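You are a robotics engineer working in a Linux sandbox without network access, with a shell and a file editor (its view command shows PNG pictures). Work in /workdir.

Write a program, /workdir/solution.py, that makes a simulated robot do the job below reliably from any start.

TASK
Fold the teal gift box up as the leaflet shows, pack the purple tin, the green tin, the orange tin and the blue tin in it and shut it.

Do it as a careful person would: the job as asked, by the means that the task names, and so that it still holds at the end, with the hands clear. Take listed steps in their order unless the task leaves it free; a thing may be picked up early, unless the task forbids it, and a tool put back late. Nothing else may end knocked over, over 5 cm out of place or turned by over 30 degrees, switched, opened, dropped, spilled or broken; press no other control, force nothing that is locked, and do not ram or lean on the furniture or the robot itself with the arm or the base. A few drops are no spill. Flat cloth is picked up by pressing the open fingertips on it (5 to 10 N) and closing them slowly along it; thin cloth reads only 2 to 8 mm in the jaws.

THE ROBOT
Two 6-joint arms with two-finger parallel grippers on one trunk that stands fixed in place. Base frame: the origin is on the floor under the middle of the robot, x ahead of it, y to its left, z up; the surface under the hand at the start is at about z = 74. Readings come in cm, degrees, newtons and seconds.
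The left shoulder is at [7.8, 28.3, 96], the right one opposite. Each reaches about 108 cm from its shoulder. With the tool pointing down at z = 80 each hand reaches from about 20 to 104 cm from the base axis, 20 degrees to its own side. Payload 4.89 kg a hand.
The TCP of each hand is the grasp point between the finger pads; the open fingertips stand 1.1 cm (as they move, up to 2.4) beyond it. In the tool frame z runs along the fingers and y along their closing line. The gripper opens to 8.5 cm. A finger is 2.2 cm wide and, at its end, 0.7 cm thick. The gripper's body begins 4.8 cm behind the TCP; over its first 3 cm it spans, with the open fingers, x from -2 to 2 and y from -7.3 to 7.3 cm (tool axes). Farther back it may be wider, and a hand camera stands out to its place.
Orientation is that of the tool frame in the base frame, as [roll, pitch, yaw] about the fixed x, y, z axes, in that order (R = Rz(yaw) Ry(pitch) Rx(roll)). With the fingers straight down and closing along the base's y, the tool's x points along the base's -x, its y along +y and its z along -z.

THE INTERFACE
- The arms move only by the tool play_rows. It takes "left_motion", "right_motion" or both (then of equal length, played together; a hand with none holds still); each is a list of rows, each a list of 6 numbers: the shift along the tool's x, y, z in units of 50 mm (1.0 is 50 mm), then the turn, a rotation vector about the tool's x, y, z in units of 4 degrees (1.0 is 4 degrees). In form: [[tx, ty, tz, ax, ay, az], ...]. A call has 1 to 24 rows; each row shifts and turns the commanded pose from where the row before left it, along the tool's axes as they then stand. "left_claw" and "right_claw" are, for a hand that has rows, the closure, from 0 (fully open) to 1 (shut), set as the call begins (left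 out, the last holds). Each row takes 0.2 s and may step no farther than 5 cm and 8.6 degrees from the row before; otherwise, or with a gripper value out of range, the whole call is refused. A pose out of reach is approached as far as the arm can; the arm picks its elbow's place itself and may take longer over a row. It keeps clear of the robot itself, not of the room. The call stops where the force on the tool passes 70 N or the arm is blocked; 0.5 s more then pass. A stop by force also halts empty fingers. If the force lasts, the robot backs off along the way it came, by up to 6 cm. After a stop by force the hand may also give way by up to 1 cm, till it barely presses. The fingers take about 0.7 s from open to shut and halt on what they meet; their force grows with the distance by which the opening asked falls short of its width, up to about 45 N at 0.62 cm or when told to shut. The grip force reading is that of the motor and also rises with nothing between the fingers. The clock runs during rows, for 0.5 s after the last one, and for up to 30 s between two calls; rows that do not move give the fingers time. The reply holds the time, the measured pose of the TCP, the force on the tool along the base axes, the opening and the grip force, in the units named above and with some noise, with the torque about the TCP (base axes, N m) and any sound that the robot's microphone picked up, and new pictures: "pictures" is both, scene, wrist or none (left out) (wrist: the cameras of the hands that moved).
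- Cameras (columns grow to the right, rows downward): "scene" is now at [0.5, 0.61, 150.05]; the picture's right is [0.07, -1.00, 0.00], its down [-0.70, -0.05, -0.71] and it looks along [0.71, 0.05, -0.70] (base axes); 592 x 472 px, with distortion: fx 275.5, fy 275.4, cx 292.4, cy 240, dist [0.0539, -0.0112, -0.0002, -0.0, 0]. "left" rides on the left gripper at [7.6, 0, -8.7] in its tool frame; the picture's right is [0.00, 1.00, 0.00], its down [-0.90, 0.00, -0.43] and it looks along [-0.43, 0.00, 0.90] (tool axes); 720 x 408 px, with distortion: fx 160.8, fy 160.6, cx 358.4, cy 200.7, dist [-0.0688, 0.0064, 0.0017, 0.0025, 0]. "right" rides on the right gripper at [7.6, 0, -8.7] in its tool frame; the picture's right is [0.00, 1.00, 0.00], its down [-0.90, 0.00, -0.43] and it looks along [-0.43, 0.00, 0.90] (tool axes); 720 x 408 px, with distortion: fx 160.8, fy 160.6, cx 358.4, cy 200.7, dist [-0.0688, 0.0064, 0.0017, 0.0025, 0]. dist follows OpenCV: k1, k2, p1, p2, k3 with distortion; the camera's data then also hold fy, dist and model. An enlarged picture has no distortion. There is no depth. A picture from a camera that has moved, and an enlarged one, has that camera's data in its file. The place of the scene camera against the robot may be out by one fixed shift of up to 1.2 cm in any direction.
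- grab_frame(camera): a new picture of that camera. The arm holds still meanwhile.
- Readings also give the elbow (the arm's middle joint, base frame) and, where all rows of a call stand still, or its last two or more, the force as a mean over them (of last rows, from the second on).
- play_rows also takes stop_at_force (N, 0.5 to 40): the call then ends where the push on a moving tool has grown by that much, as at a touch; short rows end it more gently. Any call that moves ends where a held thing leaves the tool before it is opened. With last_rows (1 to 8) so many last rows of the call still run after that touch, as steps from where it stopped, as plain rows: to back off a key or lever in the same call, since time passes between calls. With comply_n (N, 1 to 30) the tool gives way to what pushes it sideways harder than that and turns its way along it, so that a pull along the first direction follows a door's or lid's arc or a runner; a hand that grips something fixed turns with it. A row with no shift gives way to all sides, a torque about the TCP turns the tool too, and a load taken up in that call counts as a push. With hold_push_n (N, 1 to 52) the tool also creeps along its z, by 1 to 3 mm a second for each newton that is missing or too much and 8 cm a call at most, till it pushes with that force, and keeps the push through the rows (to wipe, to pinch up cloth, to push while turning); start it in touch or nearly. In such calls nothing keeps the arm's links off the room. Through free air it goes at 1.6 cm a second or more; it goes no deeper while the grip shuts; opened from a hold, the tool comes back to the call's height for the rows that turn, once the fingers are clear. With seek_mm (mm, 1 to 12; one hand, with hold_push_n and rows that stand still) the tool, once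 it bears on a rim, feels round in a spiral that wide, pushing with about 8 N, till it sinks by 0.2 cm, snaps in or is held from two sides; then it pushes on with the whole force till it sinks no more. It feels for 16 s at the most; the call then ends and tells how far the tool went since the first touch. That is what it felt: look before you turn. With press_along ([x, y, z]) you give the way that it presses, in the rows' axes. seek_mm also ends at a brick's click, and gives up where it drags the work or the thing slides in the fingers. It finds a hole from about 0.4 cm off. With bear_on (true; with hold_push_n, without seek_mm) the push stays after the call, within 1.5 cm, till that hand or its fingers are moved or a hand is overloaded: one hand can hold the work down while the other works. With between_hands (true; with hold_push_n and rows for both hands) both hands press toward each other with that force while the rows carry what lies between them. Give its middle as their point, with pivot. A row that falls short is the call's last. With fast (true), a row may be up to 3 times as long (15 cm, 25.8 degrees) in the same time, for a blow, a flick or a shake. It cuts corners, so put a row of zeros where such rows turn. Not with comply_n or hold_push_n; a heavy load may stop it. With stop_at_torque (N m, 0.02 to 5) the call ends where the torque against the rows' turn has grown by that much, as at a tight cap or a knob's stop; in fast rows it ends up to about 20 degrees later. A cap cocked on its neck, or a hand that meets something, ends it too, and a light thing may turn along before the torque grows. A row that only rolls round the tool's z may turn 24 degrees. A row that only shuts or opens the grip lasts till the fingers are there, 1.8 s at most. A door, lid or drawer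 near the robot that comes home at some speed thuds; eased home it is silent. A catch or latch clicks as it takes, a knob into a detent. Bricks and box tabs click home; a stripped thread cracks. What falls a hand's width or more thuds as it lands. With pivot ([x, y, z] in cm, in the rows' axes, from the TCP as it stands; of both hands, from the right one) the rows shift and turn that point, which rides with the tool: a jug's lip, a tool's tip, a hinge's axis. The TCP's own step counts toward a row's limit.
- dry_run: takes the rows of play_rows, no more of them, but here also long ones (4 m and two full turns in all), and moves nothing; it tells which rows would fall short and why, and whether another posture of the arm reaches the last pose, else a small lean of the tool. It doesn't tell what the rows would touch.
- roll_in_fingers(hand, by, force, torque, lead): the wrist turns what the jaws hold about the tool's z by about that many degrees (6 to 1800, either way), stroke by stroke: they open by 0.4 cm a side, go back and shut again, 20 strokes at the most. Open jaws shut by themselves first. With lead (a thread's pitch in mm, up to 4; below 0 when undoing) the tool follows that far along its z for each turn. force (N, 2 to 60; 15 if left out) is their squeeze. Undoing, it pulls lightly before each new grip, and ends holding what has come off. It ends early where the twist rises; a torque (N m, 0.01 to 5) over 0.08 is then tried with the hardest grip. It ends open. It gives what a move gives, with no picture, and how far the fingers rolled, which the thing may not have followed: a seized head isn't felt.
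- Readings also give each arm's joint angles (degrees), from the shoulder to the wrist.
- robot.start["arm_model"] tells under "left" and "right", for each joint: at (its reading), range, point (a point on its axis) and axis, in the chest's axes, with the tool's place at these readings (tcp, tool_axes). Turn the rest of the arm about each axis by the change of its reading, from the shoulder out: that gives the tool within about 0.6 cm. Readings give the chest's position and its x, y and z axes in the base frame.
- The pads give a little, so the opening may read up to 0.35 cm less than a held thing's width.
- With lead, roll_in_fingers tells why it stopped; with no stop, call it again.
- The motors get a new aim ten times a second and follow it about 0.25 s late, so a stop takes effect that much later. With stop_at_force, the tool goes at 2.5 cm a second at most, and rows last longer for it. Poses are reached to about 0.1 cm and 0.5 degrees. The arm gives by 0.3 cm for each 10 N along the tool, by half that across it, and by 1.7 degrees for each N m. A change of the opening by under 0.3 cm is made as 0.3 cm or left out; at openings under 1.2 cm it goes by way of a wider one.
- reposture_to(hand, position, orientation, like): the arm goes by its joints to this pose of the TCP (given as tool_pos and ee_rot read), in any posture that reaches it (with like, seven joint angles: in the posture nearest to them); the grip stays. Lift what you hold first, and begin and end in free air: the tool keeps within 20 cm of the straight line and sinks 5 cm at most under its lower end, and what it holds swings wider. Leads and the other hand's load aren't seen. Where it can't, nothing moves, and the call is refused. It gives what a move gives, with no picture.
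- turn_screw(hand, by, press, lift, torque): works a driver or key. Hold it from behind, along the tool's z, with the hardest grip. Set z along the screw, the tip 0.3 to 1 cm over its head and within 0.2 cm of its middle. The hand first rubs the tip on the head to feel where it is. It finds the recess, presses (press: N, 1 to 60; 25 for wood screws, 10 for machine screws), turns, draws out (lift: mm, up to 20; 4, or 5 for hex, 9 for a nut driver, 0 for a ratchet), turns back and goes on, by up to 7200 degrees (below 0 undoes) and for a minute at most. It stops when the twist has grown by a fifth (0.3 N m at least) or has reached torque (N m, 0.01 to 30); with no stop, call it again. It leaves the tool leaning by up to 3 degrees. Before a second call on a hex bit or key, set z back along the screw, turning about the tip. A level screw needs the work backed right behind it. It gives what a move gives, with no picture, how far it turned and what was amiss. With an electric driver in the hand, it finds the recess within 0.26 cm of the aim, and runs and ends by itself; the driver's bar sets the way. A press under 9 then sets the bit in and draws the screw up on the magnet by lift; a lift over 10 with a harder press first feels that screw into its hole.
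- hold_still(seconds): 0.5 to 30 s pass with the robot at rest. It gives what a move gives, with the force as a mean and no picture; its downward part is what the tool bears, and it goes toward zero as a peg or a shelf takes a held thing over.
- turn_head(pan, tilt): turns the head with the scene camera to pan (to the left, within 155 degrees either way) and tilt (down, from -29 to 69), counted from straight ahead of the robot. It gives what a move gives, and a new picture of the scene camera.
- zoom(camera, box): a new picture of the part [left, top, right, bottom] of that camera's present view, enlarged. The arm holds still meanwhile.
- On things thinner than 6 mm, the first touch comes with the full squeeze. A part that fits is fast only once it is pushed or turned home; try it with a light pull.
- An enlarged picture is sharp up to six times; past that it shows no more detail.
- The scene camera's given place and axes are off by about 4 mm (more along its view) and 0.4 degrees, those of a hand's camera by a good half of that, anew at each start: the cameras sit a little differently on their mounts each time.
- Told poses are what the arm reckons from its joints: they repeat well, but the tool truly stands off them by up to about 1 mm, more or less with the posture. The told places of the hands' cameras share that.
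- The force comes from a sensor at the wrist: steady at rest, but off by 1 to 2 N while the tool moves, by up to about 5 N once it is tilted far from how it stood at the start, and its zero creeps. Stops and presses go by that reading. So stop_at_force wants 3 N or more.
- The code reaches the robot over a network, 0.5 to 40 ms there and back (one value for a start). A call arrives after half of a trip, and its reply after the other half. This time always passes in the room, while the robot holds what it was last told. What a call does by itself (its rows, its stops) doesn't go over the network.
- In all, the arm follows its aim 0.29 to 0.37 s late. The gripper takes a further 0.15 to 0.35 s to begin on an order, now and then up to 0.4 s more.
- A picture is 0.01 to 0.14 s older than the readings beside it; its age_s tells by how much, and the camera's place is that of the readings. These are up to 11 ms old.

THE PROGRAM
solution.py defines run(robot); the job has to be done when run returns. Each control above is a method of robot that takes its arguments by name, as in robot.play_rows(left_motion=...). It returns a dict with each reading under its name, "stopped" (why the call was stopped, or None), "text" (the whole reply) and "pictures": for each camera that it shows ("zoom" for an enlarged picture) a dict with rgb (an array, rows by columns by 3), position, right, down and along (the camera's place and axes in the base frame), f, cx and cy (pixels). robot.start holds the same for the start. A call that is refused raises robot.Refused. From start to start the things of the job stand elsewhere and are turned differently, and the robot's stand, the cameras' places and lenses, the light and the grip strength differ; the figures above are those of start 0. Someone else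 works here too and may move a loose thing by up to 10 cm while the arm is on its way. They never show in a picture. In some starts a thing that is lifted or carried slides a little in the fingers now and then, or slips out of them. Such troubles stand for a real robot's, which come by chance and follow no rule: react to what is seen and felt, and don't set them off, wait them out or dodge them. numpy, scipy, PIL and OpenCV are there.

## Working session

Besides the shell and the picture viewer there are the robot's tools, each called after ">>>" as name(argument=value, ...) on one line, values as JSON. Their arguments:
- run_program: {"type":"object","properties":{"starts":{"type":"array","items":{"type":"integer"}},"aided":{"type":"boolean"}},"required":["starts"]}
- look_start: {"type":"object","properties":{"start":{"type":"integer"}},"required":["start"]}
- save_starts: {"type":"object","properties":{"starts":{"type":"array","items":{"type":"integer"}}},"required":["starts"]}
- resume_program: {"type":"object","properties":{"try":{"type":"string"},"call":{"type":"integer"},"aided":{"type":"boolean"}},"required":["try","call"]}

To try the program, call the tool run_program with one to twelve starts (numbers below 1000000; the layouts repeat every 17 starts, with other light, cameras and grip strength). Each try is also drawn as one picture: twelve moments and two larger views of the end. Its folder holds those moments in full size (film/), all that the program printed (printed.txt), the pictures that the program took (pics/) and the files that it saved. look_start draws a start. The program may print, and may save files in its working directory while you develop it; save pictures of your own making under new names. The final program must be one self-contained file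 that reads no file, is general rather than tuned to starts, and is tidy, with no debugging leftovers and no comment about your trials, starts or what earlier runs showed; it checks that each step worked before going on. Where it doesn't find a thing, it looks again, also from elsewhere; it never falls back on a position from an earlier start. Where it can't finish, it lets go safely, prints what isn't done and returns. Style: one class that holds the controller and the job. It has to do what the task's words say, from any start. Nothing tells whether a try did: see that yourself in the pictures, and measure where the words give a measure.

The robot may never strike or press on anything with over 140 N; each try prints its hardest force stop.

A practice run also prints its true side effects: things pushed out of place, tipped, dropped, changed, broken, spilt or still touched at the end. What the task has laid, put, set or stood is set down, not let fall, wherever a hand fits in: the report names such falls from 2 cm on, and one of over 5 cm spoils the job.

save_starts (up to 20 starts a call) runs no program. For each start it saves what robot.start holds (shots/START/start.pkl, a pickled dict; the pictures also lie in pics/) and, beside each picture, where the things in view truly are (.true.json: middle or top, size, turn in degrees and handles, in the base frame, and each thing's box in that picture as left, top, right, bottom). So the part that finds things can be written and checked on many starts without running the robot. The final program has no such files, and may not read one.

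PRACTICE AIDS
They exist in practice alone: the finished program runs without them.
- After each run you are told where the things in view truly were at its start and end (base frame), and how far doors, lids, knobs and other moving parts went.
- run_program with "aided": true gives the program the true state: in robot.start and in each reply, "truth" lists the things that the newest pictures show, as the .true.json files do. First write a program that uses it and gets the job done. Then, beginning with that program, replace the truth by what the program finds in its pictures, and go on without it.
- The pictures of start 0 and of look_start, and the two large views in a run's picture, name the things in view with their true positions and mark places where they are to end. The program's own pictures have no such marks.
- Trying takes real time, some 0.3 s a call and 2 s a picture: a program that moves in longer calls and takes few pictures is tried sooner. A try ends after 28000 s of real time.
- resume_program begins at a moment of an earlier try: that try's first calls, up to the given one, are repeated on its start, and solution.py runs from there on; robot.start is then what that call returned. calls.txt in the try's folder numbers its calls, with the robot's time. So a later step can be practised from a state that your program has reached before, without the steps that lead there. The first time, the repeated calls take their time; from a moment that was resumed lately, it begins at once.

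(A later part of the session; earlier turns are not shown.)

```bash
cd /workdir/dev; cat p1.py
```

```text
"""Fold a mailer-style gift box from its flat blank, pack four tins in it and shut it.

Lengths are in cm, angles in degrees, forces in N. The box frame has its origin on the table
under the middle of the box's floor, y toward the lid, x across and away from the robot, z up.
"""
import re
from contextlib import suppress

import cv2
import numpy as np
from scipy.optimize import least_squares
from scipy.spatial.transform import Rotation

HANDS = ('left', 'right')
X, Y, UP = np.eye(3)
FULL_OPENING, PAD_HALF_WIDTH, PAD_THICKNESS = 8.53, 1.1, 0.7
ARM_STIFFNESS = 21.0
SHOULDERS = {'left': np.array([6.0, 42.0, 0.0]), 'right': np.array([6.0, -42.0, 0.0])}
# Balls (x, y, z from the fingertips in tool axes, radius) that hold a hand opened for a tin.
HAND_SHAPE = [(0, 4.1, -1, 1.3), (0, -4.1, -1, 1.3), (0, 5.3, -8, 2.2), (0, -5.3, -8, 2.2),
              (0, 0, -14, 5), (7.6, 0, -11.5, 3.5)]

CARD = 0.27
WORK_DEPTH = 14.7
TIN_RADIUS, TIN_HEIGHT = 2.3, 2.2
TIN_HUES = {'purple': 280, 'green': 115, 'orange': 27, 'blue': 218}
SLOTS = [(x, y) for x in (-3.2, 3.2) for y in (-3.0, 3.4)]
NEAR, FAR = -1, 1
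SIDE_NAMES = {NEAR: 'near', FAR: 'far'}


def blank_panels():
    """name -> (parent, point on the hinge, way out from the hinge, outline) in the flat blank."""
    def across(y0, half0, y1, half1):
        return [(-half0, y0), (half0, y0), (half1, y1), (-half1, y1)]

    panels = {
        'floor': (None, (0, 0), (0, 1), across(-8.65, 8.1, 8.65, 8.1)),
        'front wall': ('floor', (0, -8.65), (0, -1), across(-8.65, 8.3, -13.0, 8.3)),
        'wall top': ('front wall', (0, -13.0), (0, -1), across(-13.0, 7.9, -13.6, 7.9)),
        'inner wall': ('wall top', (0, -13.6), (0, -1), across(-13.6, 7.9, -17.8, 7.6)),
        'back wall': ('floor', (0, 8.65), (0, 1), across(8.65, 8.2, 13.0, 8.2)),
        'lid': ('back wall', (0, 13.0), (0, 1), across(13.0, 7.75, 29.25, 7.75)),
        'flap': ('lid', (0, 29.25), (0, 1), across(29.25, 7.2, 32.65, 6.1)),
    }
    outlines = {
        'side': [(8.1, -8.4), (12.45, -8.4), (12.45, 8.4), (8.1, 8.4)],
        'front ear': [(8.45, -8.4), (8.45, -13.9), (11.3, -13.9), (12.3, -11.95), (12.3, -8.4)],
        'back ear': [(8.45, 8.4), (12.3, 8.4), (12.3, 11.35), (11.2, 13.3), (8.45, 13.3)],
        'wing': [(7.75, 13.45), (9.2, 14.2), (10.3, 15.55), (11.2, 17.35), (11.2, 27.1), (7.75, 28.5)],
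    }
    for s, word in SIDE_NAMES.items():
        for part, parent, hinge, out in (('side', 'floor', (8.1 * s, 0), (s, 0)),
                                         ('front ear', f'{word} side', (0, -8.4), (0, -1)),
                                         ('back ear', f'{word} side', (0, 8.4), (0, 1)),
                                         ('wing', 'lid', (7.75 * s, 0), (s, 0))):
            panels[f'{word} {part}'] = (parent, hinge, out, [(s * x, y) for x, y in outlines[part]])
    return panels


def outline_samples(name, spacing=0.5):
    """Points along a panel's outline, their outward normals, and whether each lies on a cut edge."""
    corners = np.array(PANELS[name][3], float)
    hinges = [p[1:3] for key, p in PANELS.items() if p[0] and name in (key, p[0])]
    points, normals, cut = [], [], []
    for a, b in zip(corners, np.roll(corners, -1, axis=0)):
        length = np.linalg.norm(b - a)
        normal = np.array([b[1] - a[1], a[0] - b[0]]) / length
        normal *= np.sign(normal @ (a - corners.mean(axis=0)))
        creased = any(abs((a - at) @ out) + abs((b - at) @ out) < 0.01 for at, out in hinges)
        count = max(1, int(length / spacing))
        for share in (np.arange(count) + 0.5) / count:
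            points.append([*(a + share * (b - a)), 0])
            normals.append([*normal, 0])
            cut.append(not creased)
    return np.array(points), np.array(normals), np.array(cut)


PANELS = blank_panels()
SAMPLES = {name: outline_samples(name) for name in PANELS}


def sin(degrees):
    return np.sin(np.radians(degrees))


def cos(degrees):
    return np.cos(np.radians(degrees))


def unit(vector):
    return np.asarray(vector, float) / np.linalg.norm(vector)


def level(heading):
    """The level direction that many degrees left of straight ahead."""
    return np.array([cos(heading), sin(heading), 0.0])


def heading_of(vector):
    return float(np.degrees(np.arctan2(vector[1], vector[0])))


def wrap(degrees):
    return (degrees + 180) % 360 - 180


def turned(vector):
    """The matrix of a rotation vector in degrees."""
    return cv2.Rodrigues(np.radians(np.asarray(vector, float)))[0]


def tool_axes(along, camera_side):
    """The tool's axes for fingers that point `along`, with the hand camera toward `camera_side`."""
    z = unit(along)
    x = unit(camera_side - z * (z @ camera_side))
    return np.column_stack([x, np.cross(z, x), z])


def leaning(toward, degrees):
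    """The way that the fingers point when the wrist leans from upright toward a level direction."""
    return -UP * cos(degrees) - np.asarray(toward) * sin(degrees)


def in_steps(start, goals, step, turn):
    """Fill in a list of {hand: pose} so that no step is longer, or turns more, than given."""
    filled = []
    for goal in goals:
        spins = {hand: Rotation.from_matrix(axes @ start[hand][1].T).as_rotvec(degrees=True)
                 for hand, (_, axes) in goal.items()}
        count = max(max(np.linalg.norm(position - start[hand][0]) / step, np.linalg.norm(spins[hand]) / turn)
                    for hand, (position, _) in goal.items())
        count = max(1, int(np.ceil(count - 1e-6)))
        for share in np.arange(1, count + 1) / count:
            filled.append({hand: (start[hand][0] + share * (position - start[hand][0]),
                                  turned(share * spins[hand]) @ start[hand][1])
                           for hand, (position, _) in goal.items()})
        start = goal
    return filled


def as_rows(poses):
    """The rows of play_rows that lead from each pose of the TCP to the next."""
    return [[*(axes.T @ (next_position - position) / 5).tolist(),
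             *(Rotation.from_matrix(axes.T @ next_axes).as_rotvec(degrees=True) / 4).tolist()]
            for (position, axes), (next_position, next_axes) in zip(poses, poses[1:])]


def finger_reach(opening):
    """How far the fingertips stand beyond the TCP."""
    return float(np.interp(opening, [0, 2.12, 4.23, 6.44, 8.53], [2.36, 2.38, 2.19, 1.77, 1.1]))


def place_panels(pose, folds, table, mirror):
    """name -> (matrix, offset) that take a panel's points in the flat blank to the base frame."""
    lid_way = level(pose[2])
    axes = np.column_stack([mirror * np.cross(lid_way, UP), lid_way, UP])
    placed = {'floor': (axes, np.array([pose[0], pose[1], table + CARD / 2]))}
    for name, (parent, hinge, out, _) in PANELS.items():
        if parent:
            matrix, offset = placed[parent]
            fold = turned(np.array([out[1], -out[0], 0]) * folds[name])
            hinge = np.array([*hinge, 0])
            placed[name] = (matrix @ fold, offset + matrix @ (hinge - fold @ hinge))
    return placed


def blank_clearance(pose, point):
    """How far a point lies outside the flat blank."""
    flat = np.array([(point[:2] - pose[:2]) @ level(pose[2] + way)[:2] for way in (-90, 0)] + [0])
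    return min(((flat - points) * normals).sum(axis=1).max() for points, normals, _ in SAMPLES.values())


def slope(out, angle):
    """For a panel raised by an angle: the way from its hinge to its edge, and the way that its back faces."""
    return out * cos(angle) + UP * sin(angle), out * sin(angle) - UP * cos(angle)


def beside(hinge, out, angle, length, overlap=1.2):
    """Where shut, upright fingertips stand to hold a panel at an angle with their narrow side."""
    along, behind = slope(out, angle)
    touch = along * length - UP * overlap if angle <= 90 else along * (length - overlap)
    return hinge + touch + behind * CARD / 2 + out * PAD_HALF_WIDTH


def on_tin(place, axes):
    """Where the fingertips stand to grip a tin at a place."""
    return place + 1.3 * UP + 0.7 * axes[:, 2]


def remounted(view, fix):
    """A picture whose camera is shifted by fix[:3] and turned by fix[3:], along its own axes."""
    return {**view, 'position': view['position'] + fix[:3] @ view['axes'], 'axes': turned(fix[3:]) @ view['axes']}


def project(view, points):
    """The pixels at which a picture shows points of the base frame."""
    seen = (np.asarray(points, float) - view['position']) @ view['axes'].T
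    depth = np.maximum(seen[..., 2], 0.2 * np.linalg.norm(seen, axis=-1))
    x, y = seen[..., 0] / depth, seen[..., 1] / depth
    k1, k2, p1, p2, k3 = view.get('dist', (0, 0, 0, 0, 0))
    r2 = x * x + y * y
    gain = 1 + r2 * (k1 + r2 * (k2 + r2 * k3))
    u = x * gain + 2 * p1 * x * y + p2 * (r2 + 2 * x * x)
    v = y * gain + 2 * p2 * x * y + p1 * (r2 + 2 * y * y)
    return np.stack([view['cx'] + view['f'] * u, view['cy'] + view.get('fy', view['f']) * v], axis=-1)


def sample(image, pixels):
    pixels = pixels.astype(np.float32)
    return cv2.remap(image, pixels[..., 0], pixels[..., 1], cv2.INTER_LINEAR, borderValue=0)


def plane_grid(middle, half, height, cell):
    """Base-frame points of a level grid; rows go along x and columns along y."""
    steps = np.arange(-half, half + cell / 2, cell)
    x, y = np.meshgrid(middle[0] + steps, middle[1] + steps, indexing='ij')
    return np.stack([x, y, np.full_like(x, height)], axis=-1)


def teal_and_light(rgb):
    """How far green exceeds red (made up for where it is overexposed), and the brightness."""
    red, green = rgb[..., 0].astype(np.float32), rgb[..., 1].astype(np.float32)
    green = np.where((green > 249) & (red < 228), np.maximum(green, 1.55 * red), green)
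    return green - red, green + red + 20


def teal_mask(rgb):
    teal, light = teal_and_light(rgb)
    return (teal > 0.13 * light) & (rgb[..., 2] > 0.7 * rgb[..., 1]) & (rgb[..., 2] < 1.2 * rgb[..., 1])


def covered(placed, eye, points, but, ahead_only):
    """Which sight lines from the eye to the points meet a panel (ahead of the point, if so asked)."""
    hit = np.zeros(len(points), bool)
    for name, (matrix, offset) in placed.items():
        start, rays = (eye - offset) @ matrix, (points - eye) @ matrix
        share = -start[2] / np.where(abs(rays[:, 2]) < 1e-9, 1e-9, rays[:, 2])
        edge, normals, _ = SAMPLES[name]
        beyond = ((start + share[:, None] * rays) @ normals.T - (edge * normals).sum(axis=1)).max(axis=1)
        inside = (beyond < 0.08) & (but != name)
        hit |= inside & (share < 1) if ahead_only else inside
    return hit


def expected_edges(view, placed):
    """The outline points at which a picture should pass from teal to something else."""
    eye = view['position']
    names, flat, rims, insides, outsides, tan = [], [], [], [], [], []
    for name, (matrix, offset) in placed.items():
        points, normals, cut = SAMPLES[name]
        facing = (eye - offset) @ matrix[:, 2]
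        face = points + [0, 0, np.sign(facing) * CARD / 2]
        rim, outward = face @ matrix.T + offset, normals @ matrix.T
        to_eye = (eye - rim) / np.linalg.norm(eye - rim, axis=1)[:, None]
        slant = abs(to_eye @ matrix[:, 2])
        keep = slant > 0.2
        names += [name] * keep.sum()
        flat.append(face[keep])
        rims.append(rim[keep])
        insides.append((rim - 0.4 * outward)[keep])
        outsides.append((rim + 0.45 * outward)[keep])
        tan.append((cut & ((outward * to_eye).sum(axis=1) > 0.45) & (outward[:, 2] > 0.3))[keep])
    names = np.array(names)
    flat, rims, insides, outsides, tan = map(np.concatenate, (flat, rims, insides, outsides, tan))
    keep = ~covered(placed, eye, insides, names, True) & ~covered(placed, eye, outsides, names, True)
    keep &= tan | ~covered(placed, eye, outsides, names, False)
    pixels = project(view, rims)
    keep &= (pixels > 4).all(axis=1) & (pixels < np.array(view['rgb'].shape[1::-1]) - 5).all(axis=1)
    names, flat, rims, outsides, pixels = names[keep], flat[keep], rims[keep], outsides[keep], pixels[keep]
    faces = np.array([placed[name][0][:, 2] for name in names]).reshape(-1, 3)
    along = project(view, rims + np.cross(faces, outsides - rims)) - pixels
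    normals = along[:, ::-1] * [1, -1] / np.linalg.norm(along, axis=1)[:, None]
    normals *= np.sign(((project(view, outsides) - pixels) * normals).sum(axis=1))[:, None]
    pixel_size = np.linalg.norm(rims - eye, axis=1) / view['f']
    return {'names': names, 'flat': flat, 'pixels': pixels, 'normals': normals, 'size': pixel_size, 'rims': rims}


def find_edges(view, edges, reach):
    """For each expected edge, how many pixels out the teal really ends (NaN: not within reach)."""
    if not len(edges['names']):
        return np.zeros(0)
    limit = np.maximum(reach / edges['size'], 1.5)[:, None]
    steps = np.arange(-int(limit.max()) - 4, int(limit.max()) + 5)
    strips = sample(view['rgb'], edges['pixels'][:, None] + edges['normals'][:, None] * steps[:, None])
    teal, light = teal_and_light(strips)
    fall = teal[:, 1:-3] - teal[:, 3:-1]
    steps = steps[2:-2]
    purity = teal / light
    ends = (purity[:, :-4] > 0.13) & (np.minimum(purity[:, 3:-1], purity[:, 4:]) < 0.6 * purity[:, :-4])
    score = ends * fall / light[:, :-4]
    peak = (fall >= np.roll(fall, 1, axis=1)) & (fall > np.roll(fall, -1, axis=1)) & (abs(steps) <= limit)
    best = (score * peak * (1 - 0.5 * abs(steps) / limit)).argmax(axis=1).clip(1, len(steps) - 2)
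    rows = np.arange(len(best))
    before, at, after = (fall[rows, best + k] for k in (-1, 0, 1))
    shift = np.clip(0.5 * (after - before) / np.maximum(2 * at - before - after, 1e-6), -0.5, 0.5)
    return np.where((score * peak)[rows, best] > 0.06, steps[best] + shift, np.nan)


def fit_edges(scenes, spread, reaches=(1.0, 0.6, 0.35, 0.35)):
    """The change of some unknowns that best lays the box's outline on the pictures.

    scenes(change) gives a list of (picture, placed panels); spread is the likely size of each change.
    """
    spread = np.asarray(spread, float)
    change = np.zeros(len(spread))
    for reach in reaches:
        matches = []
        for view, placed in scenes(change):
            edges = expected_edges(view, placed)
            out = find_edges(view, edges, reach)
            edges['pixels'] = edges['pixels'] + edges['normals'] * out[:, None]
            matches.append({key: value[np.isfinite(out)] for key, value in edges.items()})

        def misfit(trial):
            errors = [trial / spread * 0.15]
            for (view, placed), match in zip(scenes(trial), matches):
                points = np.zeros_like(match['flat'])
                for name, (matrix, offset) in placed.items():
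                    own = match['names'] == name
                    points[own] = match['flat'][own] @ matrix.T + offset
                off = ((project(view, points) - match['pixels']) * match['normals']).sum(axis=1)
                errors.append(off * match['size'])
            return np.concatenate(errors)

        change = least_squares(misfit, change, loss='cauchy', f_scale=reach / 3, x_scale=spread,
                               max_nfev=8).x
    return change


def count_edges(view, placed):
    """How many of the expected edges a picture shows, and how many it lacks though no arm can hide them."""
    edges = expected_edges(view, placed)
    found = np.isfinite(find_edges(view, edges, 0.22))
    rays = edges['rims'] - view['position']
    rays /= np.linalg.norm(rays, axis=1)[:, None]
    lacking = ~found
    for middle, radius in view.get('arms', ()):
        lacking &= np.linalg.norm(np.cross(rays, middle - view['position']), axis=1) > radius
    return found.sum(), lacking.sum()


def edge_support(view, placed):
    found, lacking = count_edges(view, placed)
    return found / (found + lacking + 25)


def match_silhouette(view, folds, table, mirror, middle, half, headings):
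    """The rough pose [x, y, heading] at which the box best covers the teal in a picture."""
    cell, size = 0.5, 42
    grid = plane_grid(middle, half + size, table + CARD, cell)
    teal = sample(teal_mask(view['rgb']).astype(np.float32), project(view, grid))
    eye, span = view['position'], int(2 * size / cell) + 1
    best = (-np.inf, None)
    for heading in headings:
        shape = np.zeros((span, span), np.uint8)
        for name, (matrix, offset) in place_panels([*middle[:2], heading], folds, table, mirror).items():
            corners = np.pad(np.array(PANELS[name][3]), ((0, 0), (0, 1))) @ matrix.T + offset
            shadow = eye + (corners - eye) * ((table + CARD - eye[2]) / (corners[:, 2] - eye[2]))[:, None]
            cells = (shadow[:, :2] - middle[:2] + size) / cell
            cv2.fillPoly(shape, [np.round(cells[:, ::-1] * 16).astype(np.int32)], 1, shift=4)
        template = 3.0 * shape - 2.0 * cv2.dilate(shape, np.ones((9, 9), np.uint8))
        scores = cv2.matchTemplate(teal, template.astype(np.float32), cv2.TM_CCORR) / shape.sum()
        row, column = np.unravel_index(scores.argmax(), scores.shape)
        if scores.max() > best[0]:
            best = (scores.max(), [middle[0] - half + row * cell, middle[1] - half + column * cell, heading])
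    return np.array(best[1]), best[0]


def find_table_edge(view, middle, table):
    """The table's front edge near a point on it: (level direction onto the table, offset along it)."""
    light = np.log(view['rgb'].astype(np.float32).mean(axis=2) + 10)
    teal = cv2.dilate(teal_mask(view['rgb']).astype(np.float32), np.ones((3, 3)))
    backs, runs = np.arange(7, 36, 0.2), np.arange(-44, 44.1, 1.0)

    def contrast(heading):
        points = (np.array([*middle[:2], table]) - backs[:, None, None] * level(heading)
                  + runs[None, :, None] * level(heading + 90))
        pixels = project(view, points)
        seen, hidden = sample(light, pixels), sample(teal, pixels) > 0
        steps = np.clip(seen[:-8] - seen[8:], -0.3, 0.8) * ~(hidden[:-8] | hidden[8:])
        scores = steps.mean(axis=1)
        top = max(0, scores.argmax() - 4)
        weights = np.maximum(scores[top:top + 9] - 0.7 * scores.max(), 0) + 1e-9
        return scores.max(), heading, np.average(backs[4:-4][top:top + 9], weights=weights)

    rough = max(contrast(heading) for heading in np.arange(-66, 67, 1.5))[1]
    score, heading, back = max(contrast(rough + more) for more in np.arange(-1.5, 1.6, 0.25))
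    if score < 0.1:
        return None
    return level(heading), level(heading)[:2] @ middle[:2] - back


def colour_mask(rgb, colour):
    hue, saturation, value = np.moveaxis(cv2.cvtColor(rgb.astype(np.float32) / 255, cv2.COLOR_RGB2HSV), -1, 0)
    width, least = {'orange': (15, 0.58), 'blue': (20, 0.38)}.get(colour, (32, 0.27))
    return ((abs(wrap(hue - TIN_HUES[colour])) < width) & (saturation > least) & (value > 0.08)).astype(np.float32)


def find_tin(view, colour, ground, middle, half):
    """Where a tin stands at height `ground`, within `half` of a point: (place, how well it matches)."""
    top, eye, cell = ground + TIN_HEIGHT, view['position'], 0.125
    mask = colour_mask(view['rgb'], colour)
    grid = plane_grid(middle, half, top, 0.4)
    amount = cv2.blur(sample(mask, project(view, grid)), (11, 11))
    best = (None, 0.0)
    for _ in range(4):
        if amount.max() < 0.06:
            break
        spot = grid[np.unravel_index(amount.argmax(), amount.shape)]
        amount[np.linalg.norm(grid - spot, axis=-1) < 4.5] = 0
        pixels = project(view, plane_grid(spot, 11, top, cell))
        coloured, grey = sample(mask, pixels), sample(view['rgb'], pixels).min(axis=2).astype(np.float32)
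        around = np.median(grey)
        white = np.clip((grey - around) / max(grey.max() - around, 20), 0, 1)
        offsets = plane_grid((0, 0), 6, 0, cell)[..., :2]
        foot = (eye - spot)[:2] * TIN_HEIGHT / (eye[2] - ground)
        from_top = np.linalg.norm(offsets, axis=-1)
        from_body = np.min([np.linalg.norm(offsets - foot * s, axis=-1) for s in np.linspace(0, 1, 7)], axis=0)
        label, body = from_top < 1.5, (from_body < TIN_RADIUS) & (from_top > 1.9)
        outside = (from_body > TIN_RADIUS + 0.1) & (from_body < TIN_RADIUS + 1.0)

        def mean(image, part):
            return cv2.matchTemplate(image, (part / part.sum()).astype(np.float32), cv2.TM_CCORR)

        scores = (mean(np.maximum(coloured, white * 0.5), body) + 0.5 * mean(white - coloured, label)
                  - mean(coloured + 0.5 * white, outside)) / 1.5
        scores *= np.minimum(1, mean(coloured, body) / 0.25)
        if scores.max() > best[1]:
            row, column = np.unravel_index(scores.argmax(), scores.shape)
            best = (np.array([spot[0] - 5 + row * cell, spot[1] - 5 + column * cell, ground]), float(scores.max()))
    return best
```

```bash
cd /workdir/dev; cat p2.py
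```

```text
class GiftBoxJob:
    """The controller of both arms and the job itself."""

    def __init__(self, robot):
        self.robot = robot
        self.now = robot.start
        self.aim = {hand: self.tool_pose(hand) for hand in HANDS}
        self.opening = {hand: self.now[f'{hand}_width'] for hand in HANDS}
        self.holding_down = {}
        self.heard = ''
        self.scene = None
        self.scene_fix = np.zeros(6)
        self.table = 74.0
        self.edge = None
        self.pose = None
        self.mirror = 1
        self.front_hand, self.lid_hand = 'right', 'left'
        self.folds = dict.fromkeys(PANELS, 0.0)
        self.tins = {}
        self.packed = {}

    # ---------------------------------------------------------------- moving

    def tool_pose(self, hand):
        axes = Rotation.from_euler('xyz', self.now[f'{hand}_ee_rot'], degrees=True).as_matrix()
        return np.array(self.now[f'{hand}_tool_pos'], float), axes

    def tip(self, hand):
        """Where the point between the fingertips is, in the base frame."""
        position, axes = self.tool_pose(hand)
        return position + axes[:, 2] * finger_reach(self.opening[hand])

    def force(self, hand):
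        """The force on a hand, along the box's axes."""
        return np.array(self.now.get(f'{hand}_mean force', self.now[f'{hand}_ft_force'])) @ self.box_axes()

    def box_axes(self):
        lid_way = level(self.pose[2])
        return np.column_stack([self.mirror * np.cross(lid_way, UP), lid_way, UP])

    def to_base(self, point):
        return np.array([*self.pose[:2], self.table]) + self.box_axes() @ point

    def to_box(self, point):
        return (point - np.array([*self.pose[:2], self.table])) @ self.box_axes()

    def depth(self, point):
        """How far behind the table's edge a point lies."""
        return point[:2] @ self.edge[0][:2] - self.edge[1]

    def finger(self, tip, along=-UP, camera=-X):
        """A pose of the fingertips, given in the box frame."""
        axes = self.box_axes()
        return self.to_base(tip), tool_axes(axes @ along, axes @ camera)

    def own_end(self, hand):
        return Y if hand == self.lid_hand else -Y

    def play(self, **arguments):
        self.now = self.robot.play_rows(**arguments)
        self.heard += ' '.join(re.findall(r'heard:.*', self.now['text']))
        return self.now['stopped']

    def move(self, paths, opening=None, step=4.5, turn=8.0, rest=0, carrying=False, **options):
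        """Lead fingertips through poses (hand -> list). False if a touch or a lost load ended it."""
        self.opening.update(dict.fromkeys(paths, opening) if opening is not None else {})
        options.update({f'{hand}_claw': 1 - opening / FULL_OPENING for hand in paths if opening is not None})
        ahead = [{hand: (tip - axes[:, 2] * finger_reach(self.opening[hand]), axes)
                  for hand, (tip, axes) in zip(paths, poses)} for poses in zip(*paths.values())]
        ahead += ahead[-1:] * rest
        for _ in range(30):
            ahead = in_steps(self.aim, ahead, step, turn)
            batch = ahead[:24]
            rows = {f'{hand}_motion': as_rows([self.aim[hand]] + [poses[hand] for poses in batch]) for hand in paths}
            stopped = self.play(**rows, **options)
            if stopped or 'out of reach' in self.now['text']:
                self.aim.update({hand: self.tool_pose(hand) for hand in (HANDS if stopped else paths)})
                if stopped and ('as much as was asked' in stopped or carrying and 'left the tool' in stopped):
                    return False
                reason = stopped or 'a pose is out of reach'
                for hand, push in self.holding_down.items():
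                    self.bear(hand, push)
                if 'left the tool' not in reason:
                    raise RuntimeError(reason)
                row = re.search(r'row (\d+)', stopped)
                ahead = ahead[min(int(row.group(1)), len(batch)) - 1 if row else 0:]
                continue
            self.aim.update(batch[-1])
            ahead = ahead[24:]
            if not ahead:
                return True
        raise RuntimeError('a move is stopped again and again')

    def go(self, hand, *poses, **options):
        return self.move({hand: list(poses)}, **options)

    def aimed_tip(self, hand):
        position, axes = self.aim[hand]
        return position + axes[:, 2] * finger_reach(self.opening[hand]), axes

    def shift(self, hand, by, **options):
        tip, axes = self.aimed_tip(hand)
        return self.go(hand, (tip + by, axes), **options)

    def over(self, hand, pose, height):
        """The poses that lead up to a height, across (clear of the back of the table), and down to a pose."""
        def raised(tip, axes):
            return np.array([*tip[:2], max(tip[2], self.table + height)]), axes

        def drawn_in(tip, axes):
            return tip - (max(0, self.depth(tip) - 30) * self.edge[0] if self.edge else 0), axes

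        start, end = raised(*self.aimed_tip(hand)), raised(*pose)
        return [start, drawn_in(*start), drawn_in(*end), end, pose]

    def travel(self, hand, pose, height=8, **options):
        return self.go(hand, *self.over(hand, pose, height), **options)

    def touch_down(self, hand, depth, **options):
        """Lower a hand slowly until it bears on something. False if it doesn't."""
        return not self.shift(hand, -UP * depth, step=0.2, stop_at_force=4, **options)

    def wait(self, seconds):
        self.now = self.robot.hold_still(seconds=seconds)

    def bear(self, hand, push):
        down = self.aim[hand][1].T @ -UP
        self.play(**{f'{hand}_motion': [[0.0] * 6] * 6}, hold_push_n=push, bear_on=True, press_along=down.tolist())

    def hold_down(self, hand, x, y, push, lean=35):
        """Pin a level panel to the table, with the hand leaning toward its own end of the box."""
        own = self.own_end(hand)
        pose = self.finger((x, y, CARD + 1.1 * sin(lean) + 0.15), leaning(own, lean), own)
        self.release(hand)
        self.go(hand, *self.over(hand, pose, 10)[:-1], opening=4.5)
        self.go(hand, pose, rest=2)
        free = self.force(hand)
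        self.bear(hand, push)
        self.holding_down[hand] = push
        if (self.force(hand) - free)[2] < 0.5 * push:
            raise RuntimeError('the holding hand bears on nothing')

    def release(self, hand):
        if self.holding_down.pop(hand, None):
            self.aim[hand] = self.tool_pose(hand)
            self.shift(hand, UP * 4, rest=1)
            self.aim[hand] = self.tool_pose(hand)

    def stand_by(self, hand, height=10):
        """Take a hand out of the scene camera's view, beyond its own end of the box."""
        self.release(hand)
        self.travel(hand, self.finger((-3, 42 if hand == self.lid_hand else -29, height + 2)), height)

    def park(self, *hands):
        for hand in hands:
            self.release(hand)
        rests = {hand: (np.array([42, 58 if hand == 'left' else -58, self.table + 28]), tool_axes(-UP, -X))
                 for hand in hands}
        self.move({hand: self.over(hand, pose, 20) for hand, pose in rests.items()})

    # ---------------------------------------------------------------- seeing

    def picture(self, reply, fix=None):
        view = dict(next(iter(reply['pictures'].values())))
        view['position'] = np.array(view['position'], float)
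        view['axes'] = np.array([view['right'], view['down'], view['along']], float)
        return view if fix is None else remounted(view, fix)

    def turn_head(self, pan, tilt):
        self.now = self.robot.turn_head(pan=pan, tilt=tilt)
        self.scene = self.picture(self.now)

    def zoom(self, camera, whole, points, fix=None):
        """An enlarged picture of the part of a camera's view `whole` that holds these points."""
        pixels = project(whole if fix is None else remounted(whole, fix), points)
        size = np.array(whole['rgb'].shape[1::-1])
        half = size / 2 * np.clip((np.ptp(pixels, axis=0) / size).max(), 1 / 8, 1)
        middle = np.clip((pixels.min(axis=0) + pixels.max(axis=0)) / 2, half, size - half)
        box = [int(value) for value in (*(middle - half), *(middle + half))]
        return self.picture(self.robot.zoom(camera=camera, box=box), fix)

    def placed(self, pose=None, folds=None):
        return place_panels(self.pose if pose is None else pose, folds or self.folds, self.table, self.mirror)

    def view_box(self, margin=3):
        corners = np.concatenate([SAMPLES[name][0] @ matrix.T + offset
                                  for name, (matrix, offset) in self.placed().items()])
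        points = np.concatenate([corners + margin * way for way in (X, -X, Y, -Y, 2 * UP)])
        return {**self.zoom('scene', self.scene, points, self.scene_fix), 'arms': self.arm_balls()}

    def arm_balls(self):
        """Balls (middle, radius) that hold the hands and forearms."""
        balls = []
        for hand in HANDS:
            tip, axes = self.tip(hand), self.tool_pose(hand)[1]
            balls += [(tip - axes[:, 2] * back, min(3 + 0.6 * back, 8)) for back in range(0, 28, 3)]
            balls.append((tip + axes @ HAND_SHAPE[-1][:3], 3))
            balls += [(middle, 12) for middle in np.linspace(tip - 33 * axes[:, 2], self.now[f'{hand}_elbow'], 8)]
        return balls

    def fit_box(self, view, reaches=(1.2, 0.7, 0.4, 0.35)):
        """Fit the box's pose, and the folds that aren't flat, to a picture."""
        bent = [name for name, angle in self.folds.items() if angle]

        def folds(change):
            return {**self.folds, **{name: self.folds[name] + more for name, more in zip(bent, change[3:])}}

        change = fit_edges(lambda c: [(view, self.placed(self.pose + c[:3], folds(c)))],
                           [2, 2, 4] + [1.5] * len(bent), reaches)
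        self.pose, self.folds = self.pose + change[:3], folds(change)
        return edge_support(view, self.placed())

    def gauge(self, view, name):
        """Set a fold to the angle at which the model agrees best with a picture."""
        def agreement(angle):
            found, lacking = count_edges(view, self.placed(folds={**self.folds, name: angle}))
            return found - 0.7 * lacking - 0.04 * abs(angle - self.folds[name])

        angles = np.arange(0, 115, 3.0)
        scores = np.convolve(np.pad([agreement(angle) for angle in angles], 1, 'edge'), [1, 2, 1], 'valid')
        self.folds[name] = angles[scores.argmax()]

    def look(self, *unsure, astray=False):
        """Find the box's pose anew, and measure the folds named."""
        pose, folds, fits = self.pose, self.folds, []
        for margin in (3, 14, 25)[astray:]:
            self.pose, self.folds = pose, dict(folds)
            view = self.view_box(margin)
            if margin > 3:
                self.pose, _ = match_silhouette(view, folds, self.table, self.mirror, pose, margin,
                                                pose[2] + np.arange(-2 * margin, 2 * margin + 1, 2))
                view = self.view_box()
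            support = self.fit_box(view)
            if unsure:
                for name in unsure:
                    self.gauge(view, name)
                support = self.fit_box(view, (0.5, 0.35))
            fits.append((support, margin, self.pose, self.folds, view))
            if support > 0.7:
                break
        support, _, self.pose, self.folds, view = max(fits)
        if support < 0.45:
            self.pose, self.folds = pose, folds
            raise RuntimeError("the box isn't seen")
        return view

    def survey(self):
        """Find the blank and the table's edge, and share out the work between the hands."""
        self.park(*HANDS)
        for pan, tilt in ((0, 45), (35, 45), (-35, 45), (0, 30), (0, 60)):
            self.turn_head(pan, tilt)
            self.pose, score = match_silhouette(self.scene, self.folds, self.table, self.mirror,
                                                level(pan) * 75, 40, np.arange(0, 360, 4))
            if score > 0.65:
                break
        else:
            raise RuntimeError("the blank isn't seen")
        self.fit_box(self.view_box(), (2.0, 1.2, 0.7))
        self.calibrate()
        self.scene = self.picture(self.robot.grab_frame(camera='scene'))
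        self.edge = find_table_edge(remounted(self.scene, self.scene_fix), self.pose, self.table)
        if self.edge is None:
            raise RuntimeError("the table's edge isn't seen")
        if np.cross(level(self.pose[2]), UP) @ self.edge[0] < 0:
            self.mirror, self.front_hand, self.lid_hand = -1, 'left', 'right'

    def calibrate(self):
        """Feel the table's height, and correct the scene camera by a hand camera's views of the blank."""
        hand = 'left' if self.pose[1] > 0 else 'right'
        middle = self.to_base((0, 0, 0))
        self.travel(hand, (middle + UP * 2.5, tool_axes(-UP, -X)), 16, opening=0, rest=1)
        if not self.touch_down(hand, 5):
            raise RuntimeError("the table isn't felt")
        self.table = self.tip(hand)[2] - CARD
        views = []
        for side, along in ((Y, 5), (Y, -9), (-Y, 0)):
            tip = np.array([middle[0] - 3, middle[1] + along, self.table + 13])
            if side[1] < 0:
                self.go(hand, (tip, tool_axes(-UP, -X)))
            self.travel(hand, (tip, tool_axes(-UP, side)), 6, rest=1)
            views.append(self.picture(self.robot.grab_frame(camera=hand)))
        self.go(hand, (tip, tool_axes(-UP, -X)))
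        self.park(hand)
        scene = self.view_box()
        self.pose, _ = match_silhouette(scene, self.folds, self.table, self.mirror, self.pose, 12,
                                        self.pose[2] + np.arange(-30, 31, 2))

        def scenes(change):
            placed = self.placed(self.pose + change[:3])
            return [(remounted(scene, change[3:9]), placed)] + [(remounted(v, change[9:]), placed) for v in views]

        change = fit_edges(scenes, [3, 3, 4] + [0.8] * 3 + [0.4] * 3 + [0.25] * 6, (3, 2, 1, 0.6, 0.35, 0.35))
        if min(edge_support(*pair) for pair in scenes(change)) < 0.35:
            raise RuntimeError("the cameras disagree about the blank")
        self.pose, self.scene_fix = self.pose + change[:3], self.scene_fix + change[3:9]
```

```bash
cd /workdir/dev; cat p3.py; cat dbg.py; cat r.py; cat st.py; cat mk.sh; cat lk.py
```

```text
    # ---------------------------------------------------------------- tins

    def close_up(self, camera, middle, half):
        """An enlarged picture of a square of the table."""
        corners = plane_grid(middle, half, self.table, half).reshape(-1, 3)
        if camera == 'scene':
            return self.zoom(camera, self.scene, corners, self.scene_fix)
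        return self.zoom(camera, self.picture(self.robot.grab_frame(camera=camera)), corners)

    def look_for_tin(self, colour):
        """Find a tin: where it last stood, else all over the table, at last with the hands' cameras."""
        along = np.cross(UP, self.edge[0])
        middle = self.to_base((0, 8, 0))
        middle += self.edge[0] * (21 - self.depth(middle))
        looks = [('scene', self.tins[colour], 14)] if colour in self.tins else []
        looks += [('scene', middle + along * side, 25) for side in (32, -32, 0, 60, -60)]
        looks += [('left' if side > 0 else 'right', middle + along * side, 20) for side in (10, -10, 35, -35)]
        best, best_score = None, 0.25
        for camera, spot, half in looks:
            if camera != 'scene':
                if best is not None:
                    break
                self.travel(camera, (spot - 8 * self.edge[0] + 24 * UP, tool_axes(-UP, -X)), 20)
            place, score = find_tin(self.close_up(camera, spot, half), colour, self.table, spot, half)
            if camera != 'scene':
                self.park(camera)
            if score > best_score and 0 < self.depth(place) < 55:
                best, best_score = place, score
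            if best_score > 0.45:
                break
        if best is None:
            raise RuntimeError(f"the {colour} tin isn't seen")
        self.tins[colour] = best
        return best

    def grip_axes(self, hand, colour, place, lean):
        """The turn of a hand at a tin's place that keeps it clearest of the box and the other tins."""
        rim = [TIN_RADIUS * level(heading) + TIN_HEIGHT * UP for heading in range(0, 360, 30)]
        things = np.concatenate([SAMPLES[name][0] @ matrix.T + offset for name, (matrix, offset) in self.placed().items()]
                                + [other + rim for key, other in self.tins.items() if key != colour])
        home = heading_of(SHOULDERS[hand] - place)

        def rating(turn):
            side = level(home + turn)
            axes = tool_axes(leaning(side, lean), side)
            gaps = [2.5]
            for *part, radius in HAND_SHAPE:
                middle = place + axes @ part
                high = things[things[:, 2] > middle[2] - radius]
                gaps.extend(np.linalg.norm((high - middle)[:, :2], axis=1) - radius)
            return min(gaps) - abs(turn) / 100, turn, axes

        widest = 90 if np.linalg.norm((SHOULDERS[hand] - place)[:2]) < 90 else 45
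        return max(map(rating, range(-widest, widest + 1, 15)))[2]

    def holds_tin(self, hand):
        return abs(self.now[f'{hand}_width'] - 2 * TIN_RADIUS) < 0.4

    def pick_tin(self, colour):
        """Grip a tin and raise it a little. Gives the hand and its lean, or None if the tin wasn't caught."""
        place = self.look_for_tin(colour)
        hand = 'left' if place[1] > 0 else 'right'
        lean = 15 if np.linalg.norm((SHOULDERS[hand] - place)[:2]) < 95 else 35
        for _ in range(3):
            axes = self.grip_axes(hand, colour, place, lean)
            self.travel(hand, (on_tin(place, axes) + 7 * UP, axes), 16 if place is self.tins[colour] else 7, opening=7)
            seen, score = find_tin(self.close_up(hand, place, 9), colour, self.table, place, 9)
            if score < 0.25:
                break
            moved, place = np.linalg.norm(seen - place), seen
            if moved > 1.5:
                continue
            self.tins[colour] = place
            grip = on_tin(place, axes)
            wide = grip - axes[:, 2] * (finger_reach(4.1) - finger_reach(7))
            self.go(hand, (wide + 3 * UP, axes))
            if self.go(hand, (wide, axes), stop_at_force=12):
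                self.go(hand, (grip, axes), opening=4.1, rest=4)
                if self.holds_tin(hand) and self.shift(hand, 1.5 * UP, carrying=True) and self.holds_tin(hand):
                    return hand, lean
                self.shift(hand, 0, opening=7, rest=3)
            break
        self.park(hand)
        return None

    def set_tin_down(self, hand, place, axes):
        """Lower a held tin until it stands, and let go. False if it is lost, or finds nothing to stand on."""
        above = on_tin(place, axes) + 1.2 * UP
        if not (self.go(hand, (above, axes), carrying=True, rest=1) and self.holds_tin(hand)):
            return False
        if not (self.touch_down(hand, 2.2, carrying=True) and self.holds_tin(hand)):
            return False
        self.shift(hand, 0, opening=5.6, rest=4)
        self.shift(hand, 6 * UP, step=2)
        return True

    def in_the_way(self, point):
        """Whether a tin there would hinder sliding the blank to its working place, or folding it."""
        way = self.way_to_go()
        return (blank_clearance(self.pose + way, point) < 6.3
                or min(blank_clearance(self.pose + share * way, point) for share in np.arange(0.2, 1, 0.1)) < 3.5)

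    def free_spots(self, hand, colour):
        """Places on the table, out of the way, where a hand can stand a tin; the best come first."""
        goal = self.pose + self.way_to_go()
        spots = [np.array([*goal[:2], self.table]) + self.edge[0] * x + level(goal[2]) * y
                 for x in range(-6, 15, 2) for y in range(-44, 58, 2)]
        spots = [spot for spot in spots if np.linalg.norm((spot - SHOULDERS[hand])[:2]) < 88
                 and all(np.linalg.norm(spot - other) > 8.5 for key, other in self.tins.items() if key != colour)
                 and blank_clearance(self.pose, spot) > 6 and blank_clearance(goal, spot) > 7.5
                 and not self.in_the_way(spot)]
        middle = np.array([*goal[:2], self.table]) + 7 * level(goal[2])
        return sorted(spots, key=lambda spot: np.linalg.norm(spot - self.tins[colour])
                      + 2 * abs((spot - middle) @ level(goal[2])))

    def set_aside(self, hand, colour, lean):
        """Stand a held tin on a free spot."""
        spots = self.free_spots(hand, colour)
        while spots and self.holds_tin(hand):
            spot = spots[0]
            axes = self.grip_axes(hand, colour, spot, lean)
            self.tins[colour] = spot
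            if (self.travel(hand, (on_tin(spot, axes) + 3.5 * UP, axes), 4, carrying=True)
                    and self.set_tin_down(hand, spot, axes)):
                break
            spots = [other for other in spots if np.linalg.norm(other - spot) > 10]
        else:
            if self.holds_tin(hand):
                raise RuntimeError(f'there is no room for the {colour} tin')
        self.park(hand)

    def clear_the_way(self):
        """Set aside the tins that stand too near the blank's path or its working place."""
        for _ in range(12):
            hindering = [colour for colour in TIN_HUES if self.in_the_way(self.look_for_tin(colour))]
            if not hindering:
                return
            for colour in hindering:
                held = self.pick_tin(colour)
                if held:
                    self.set_aside(held[0], colour, held[1])
        raise RuntimeError("the tins can't be cleared away from the blank")

    # ---------------------------------------------------------------- sliding the blank

    def way_to_go(self):
        """From the box's pose to the one at which both hands reach all of it: along the table's edge."""
        inward, offset = self.edge
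        y = -7.0 * self.mirror
        goal = [(offset + WORK_DEPTH - inward[1] * y) / inward[0], y, heading_of(self.mirror * np.cross(UP, inward))]
        way = goal - self.pose
        return np.array([*way[:2], wrap(way[2])])

    def sliding_spot(self, places):
        """The first of some places along the blank where a finger has the table under it."""
        for y in places:
            x = np.clip(WORK_DEPTH - self.depth(self.to_base((0, y, 0))), -3, 4)
            if self.depth(self.to_base((x, y, 0))) > 2.5:
                break
        return x, y

    def slide_blank(self):
        """Slide the blank to its working place under two fingertips, which go further as they slip on it."""
        for _ in range(15):
            way, start = self.way_to_go(), self.pose
            if -0.7 < self.depth(self.to_base((0, 23, 0))) - self.depth(start) < 1.6:
                way[2] = 0
                if abs(self.depth(start) - WORK_DEPTH) < 0.55 and np.linalg.norm(way) < 2.5:
                    return
            way *= (1.25, 1.25, 1.4)
            length = np.linalg.norm(way[:2]) + 0.42 * abs(way[2])
            shares = np.linspace(0, min(1, 12 / length), int(min(length, 12) / 0.7) + 2)
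            spots = {hand: self.sliding_spot(ends) for hand, ends in
                     ((self.front_hand, (-11, -5)), (self.lid_hand, (26, 21, 16)))}

            def fingers(shares, z):
                paths = {hand: [] for hand in spots}
                for share in shares:
                    self.pose = start + share * way
                    for hand, spot in spots.items():
                        paths[hand].append(self.finger((*spot, z)))
                return paths

            pressing = CARD - 6 / ARM_STIFFNESS
            self.move({hand: self.over(hand, path[0], 8) for hand, path in fingers([0], 1.2).items()}, opening=0)
            self.move(fingers([0], pressing), step=0.6, rest=1)
            with suppress(RuntimeError):
                self.move(fingers(shares[1:], pressing))
            self.park(*HANDS)
            self.look(astray=True)
        raise RuntimeError("the blank doesn't slide to its working place")


import pickle, time, traceback, sys
np.set_printoptions(precision=2, floatmode='fixed', suppress=True, linewidth=250)
SHORT={'near side':'nS','far side':'fS','near front ear':'nFe','far front ear':'fFe','front wall':'FW','wall top':'WT','inner wall':'IW','near back ear':'nBe','far back ear':'fBe','near wing':'nW','far wing':'fW','flap':'fl','back wall':'BW','lid':'lid'}
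class Spy:
    def __init__(s,robot):
        s.r=robot; s.truth={}; s.fresh=set(); s.calls=0; s.start=robot.start; s.Refused=robot.Refused; s.take(robot.start)
    def take(s,r):
        s.fresh=set()
        for t in r.get('truth',[]) or []:
            k=t['name'].replace('teal gift box ',''); s.truth[k]=t; s.fresh.add(k)
        return r
    def __getattr__(s,k):
        def call(**a):
            s.calls+=1; r=s.take(getattr(s.r,k)(**a))
            if r.get('stopped') and 'as much as' not in r['stopped']: print('   STOP',s.calls,r['stopped'][11:62])
            if 'heard' in r['text']: print('   ',re.findall('heard.*',r['text']))
            if 'out of reach' in r['text']: print('   ',re.findall('.*out of reach.*',r['text']))
            return r
        return call
class Dbg(GiftBoxJob):
    verbose=()
    def __init__(s,robot):
        super().__init__(Spy(robot)); s.looks=[]
    def tf(s):
        T=s.robot.truth; out={}
        for k in SHORT:
            n=k.replace('near','left' if s.mirror>0 else 'right').replace('far','right' if s.mirror>0 else 'left').replace(' wing',' lid wing').replace('flap','lid flap')
            if n in T: out[k]=T[n]['now']
        return out
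    def tp(s):
        t=s.robot.truth.get('teal gift box'); return None if t is None else np.array([*t['centre'][:2],t['yaw']+90])
    last={}
    def ta(s,every=False):
        T=s.tf(); out=' '.join(f"{SHORT[k]}{v:.0f}" for k,v in T.items() if (abs(v)>1.5 if every else abs(v-s.last.get(k,0))>1.5))
        Dbg.last={k:(v if abs(v-s.last.get(k,0))>1.5 else s.last.get(k,0)) for k,v in T.items()}; return out
    def log(s,*a): print(f"[{s.robot.calls} {s.now['clock']:.0f}s]",*a)
    def save(s):
        st={k:v for k,v in s.__dict__.items() if k not in('robot','now','looks','verbose')}
        pickle.dump(st,open(f'state{s.robot.calls}.pkl','wb'))
    def look(s,*u,**k):
        before=(s.pose.copy(),dict(s.folds)); v=super().look(*u,**k); T=s.tf(); tp=s.tp()
        s.looks.append(dict(view=v,before=before,unsure=u,pose=s.pose,folds=dict(s.folds),tf=T,tp=tp,table=s.table,mirror=s.mirror,call=s.robot.calls))
        s.log('look',s.pose if tp is None else f"{s.pose} err{wrap(s.pose-tp)}",f"s{edge_support(v,s.placed()):.2f}",' '.join(f"{SHORT[k]}{s.folds[k]:.0f}"+(f"/{T[k]:.0f}" if k in T else '') for k in SHORT if k in u or abs(s.folds[k]-T.get(k,s.folds[k]))>9))
        return v
    def move(s,paths,**k):
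        r=super().move(paths,**k)
        f=sys._getframe(1); names=[]
        while f: names.append(f.f_code.co_name); f=f.f_back
        hit=[n for n in names if n in s.verbose]
        if hit and k.get('rest'):
            for h in paths: s.log(h[0],'tip',s.to_box(s.tip(h)),'F',s.force(h),f"w{s.now[h+'_width']:.2f}",s.ta())
        return r
    def step(s,name,*a,**k):
        r=getattr(s,name)(*a,**k); s.save(); s.log('<<',name); return r
    def end(s):
        pickle.dump(s.looks,open('looks.pkl','wb')); s.log('end',s.ta(True))
def guarded(robot,f,state=None):
    b=Dbg(robot)
    if state: b.__dict__.update(state); b.robot.calls=CALL0
    try: f(b)
    except Exception: print('FAILED',[f'{t.name}:{t.lineno}' for t in traceback.extract_tb(sys.exc_info()[2])][2:],repr(sys.exc_info()[1]))
    b.end()
def _pick(s,c):
    r=GiftBoxJob.pick_tin(s,c); s.log('pick',c,s.tins[c][:2],r,r and s.now[r[0]+'_width']); return r
Dbg.pick_tin=_pick
def _crack(s,*a,**k):
    r=GiftBoxJob.crack(s,*a,**k); s.log('crack','FAIL' if r is None else f"felt {(r-a[1])@a[2]:.2f}",'F',s.force(a[0])); return r
Dbg.crack=_crack
def _wait(s,t):
    GiftBoxJob.wait(s,t); h=[h for h in HANDS if h not in s.holding_down][0]; s.log('held',t,'F',s.force(h),s.ta())
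Dbg.wait=_wait
STEPS=['survey','clear_the_way','slide_blank','fold_sides','fold_front_ears','fold_front','fold_back_ears','crease_lid','fold_back_wall','pack_tins','shut_lid']
def run(robot):
    def f(b):
        b.verbose=('fold_front','shut_lid','raise_lid')
        for n in STEPS[8:]: b.step(n)
    guarded(robot,f,STATE)
import sys,pickle,base64,zlib,glob,numpy as np
st=pickle.load(open(f'/workdir/runs/{sys.argv[1]}/state{sys.argv[2]}.pkl','rb'))
st['scene']={k:v for k,v in st['scene'].items() if k!='truth'}
st['scene']['rgb']=np.zeros_like(st['scene']['rgb'])
open('/workdir/dev/state.py','w').write(f"import base64,zlib\nSTATE=pickle.loads(zlib.decompress(base64.b64decode({base64.b64encode(zlib.compress(pickle.dumps(st)))!r})))\nCALL0={sys.argv[2]}\n")
#!/bin/bash
cd /workdir/dev; cat "$@" > /workdir/solution.py; python3 -m py_compile /workdir/solution.py
import pickle,sys,glob
exec(open('/workdir/dev/p1.py').read())
def loads(run): return pickle.load(open(glob.glob(f'/workdir/runs/{run}/**/looks.pkl',recursive=True)[0],'rb'))
def draw(L,folds=None,pose=None):
    v=L['view']; im=v['rgb'].copy()
    P=place_panels(L['pose'] if pose is None else pose,folds or {**L['folds'],**L['tf']},L['table'],L['mirror'])
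    e=expected_edges(v,P); o=find_edges(v,e,.22)
    for p,k in zip(e['pixels'],o): cv2.circle(im,tuple(int(round(x)) for x in p),1,(255,255,0) if np.isfinite(k) else (255,0,0),-1)
    return im
if __name__=='__main__':
    ims=[]
    for a in sys.argv[1:]:
        run,calls=a.split(':'); Ls={L['call']:L for L in loads(run)}
        ims+=[draw(Ls[int(c)]) for c in calls.split(',')]
    h=min(i.shape[0] for i in ims); w=min(i.shape[1] for i in ims); print(h,w)
    ims=[i[int(h*.12):int(h*.9),:w] for i in ims]
    while len(ims)%2 and len(ims)>1: ims.append(ims[0]*0)
    cv2.imwrite('/workdir/pics/a.png',(np.vstack([np.hstack(ims[i:i+2]) for i in range(0,len(ims),2)]) if len(ims)>1 else ims[0])[...,::-1])
```

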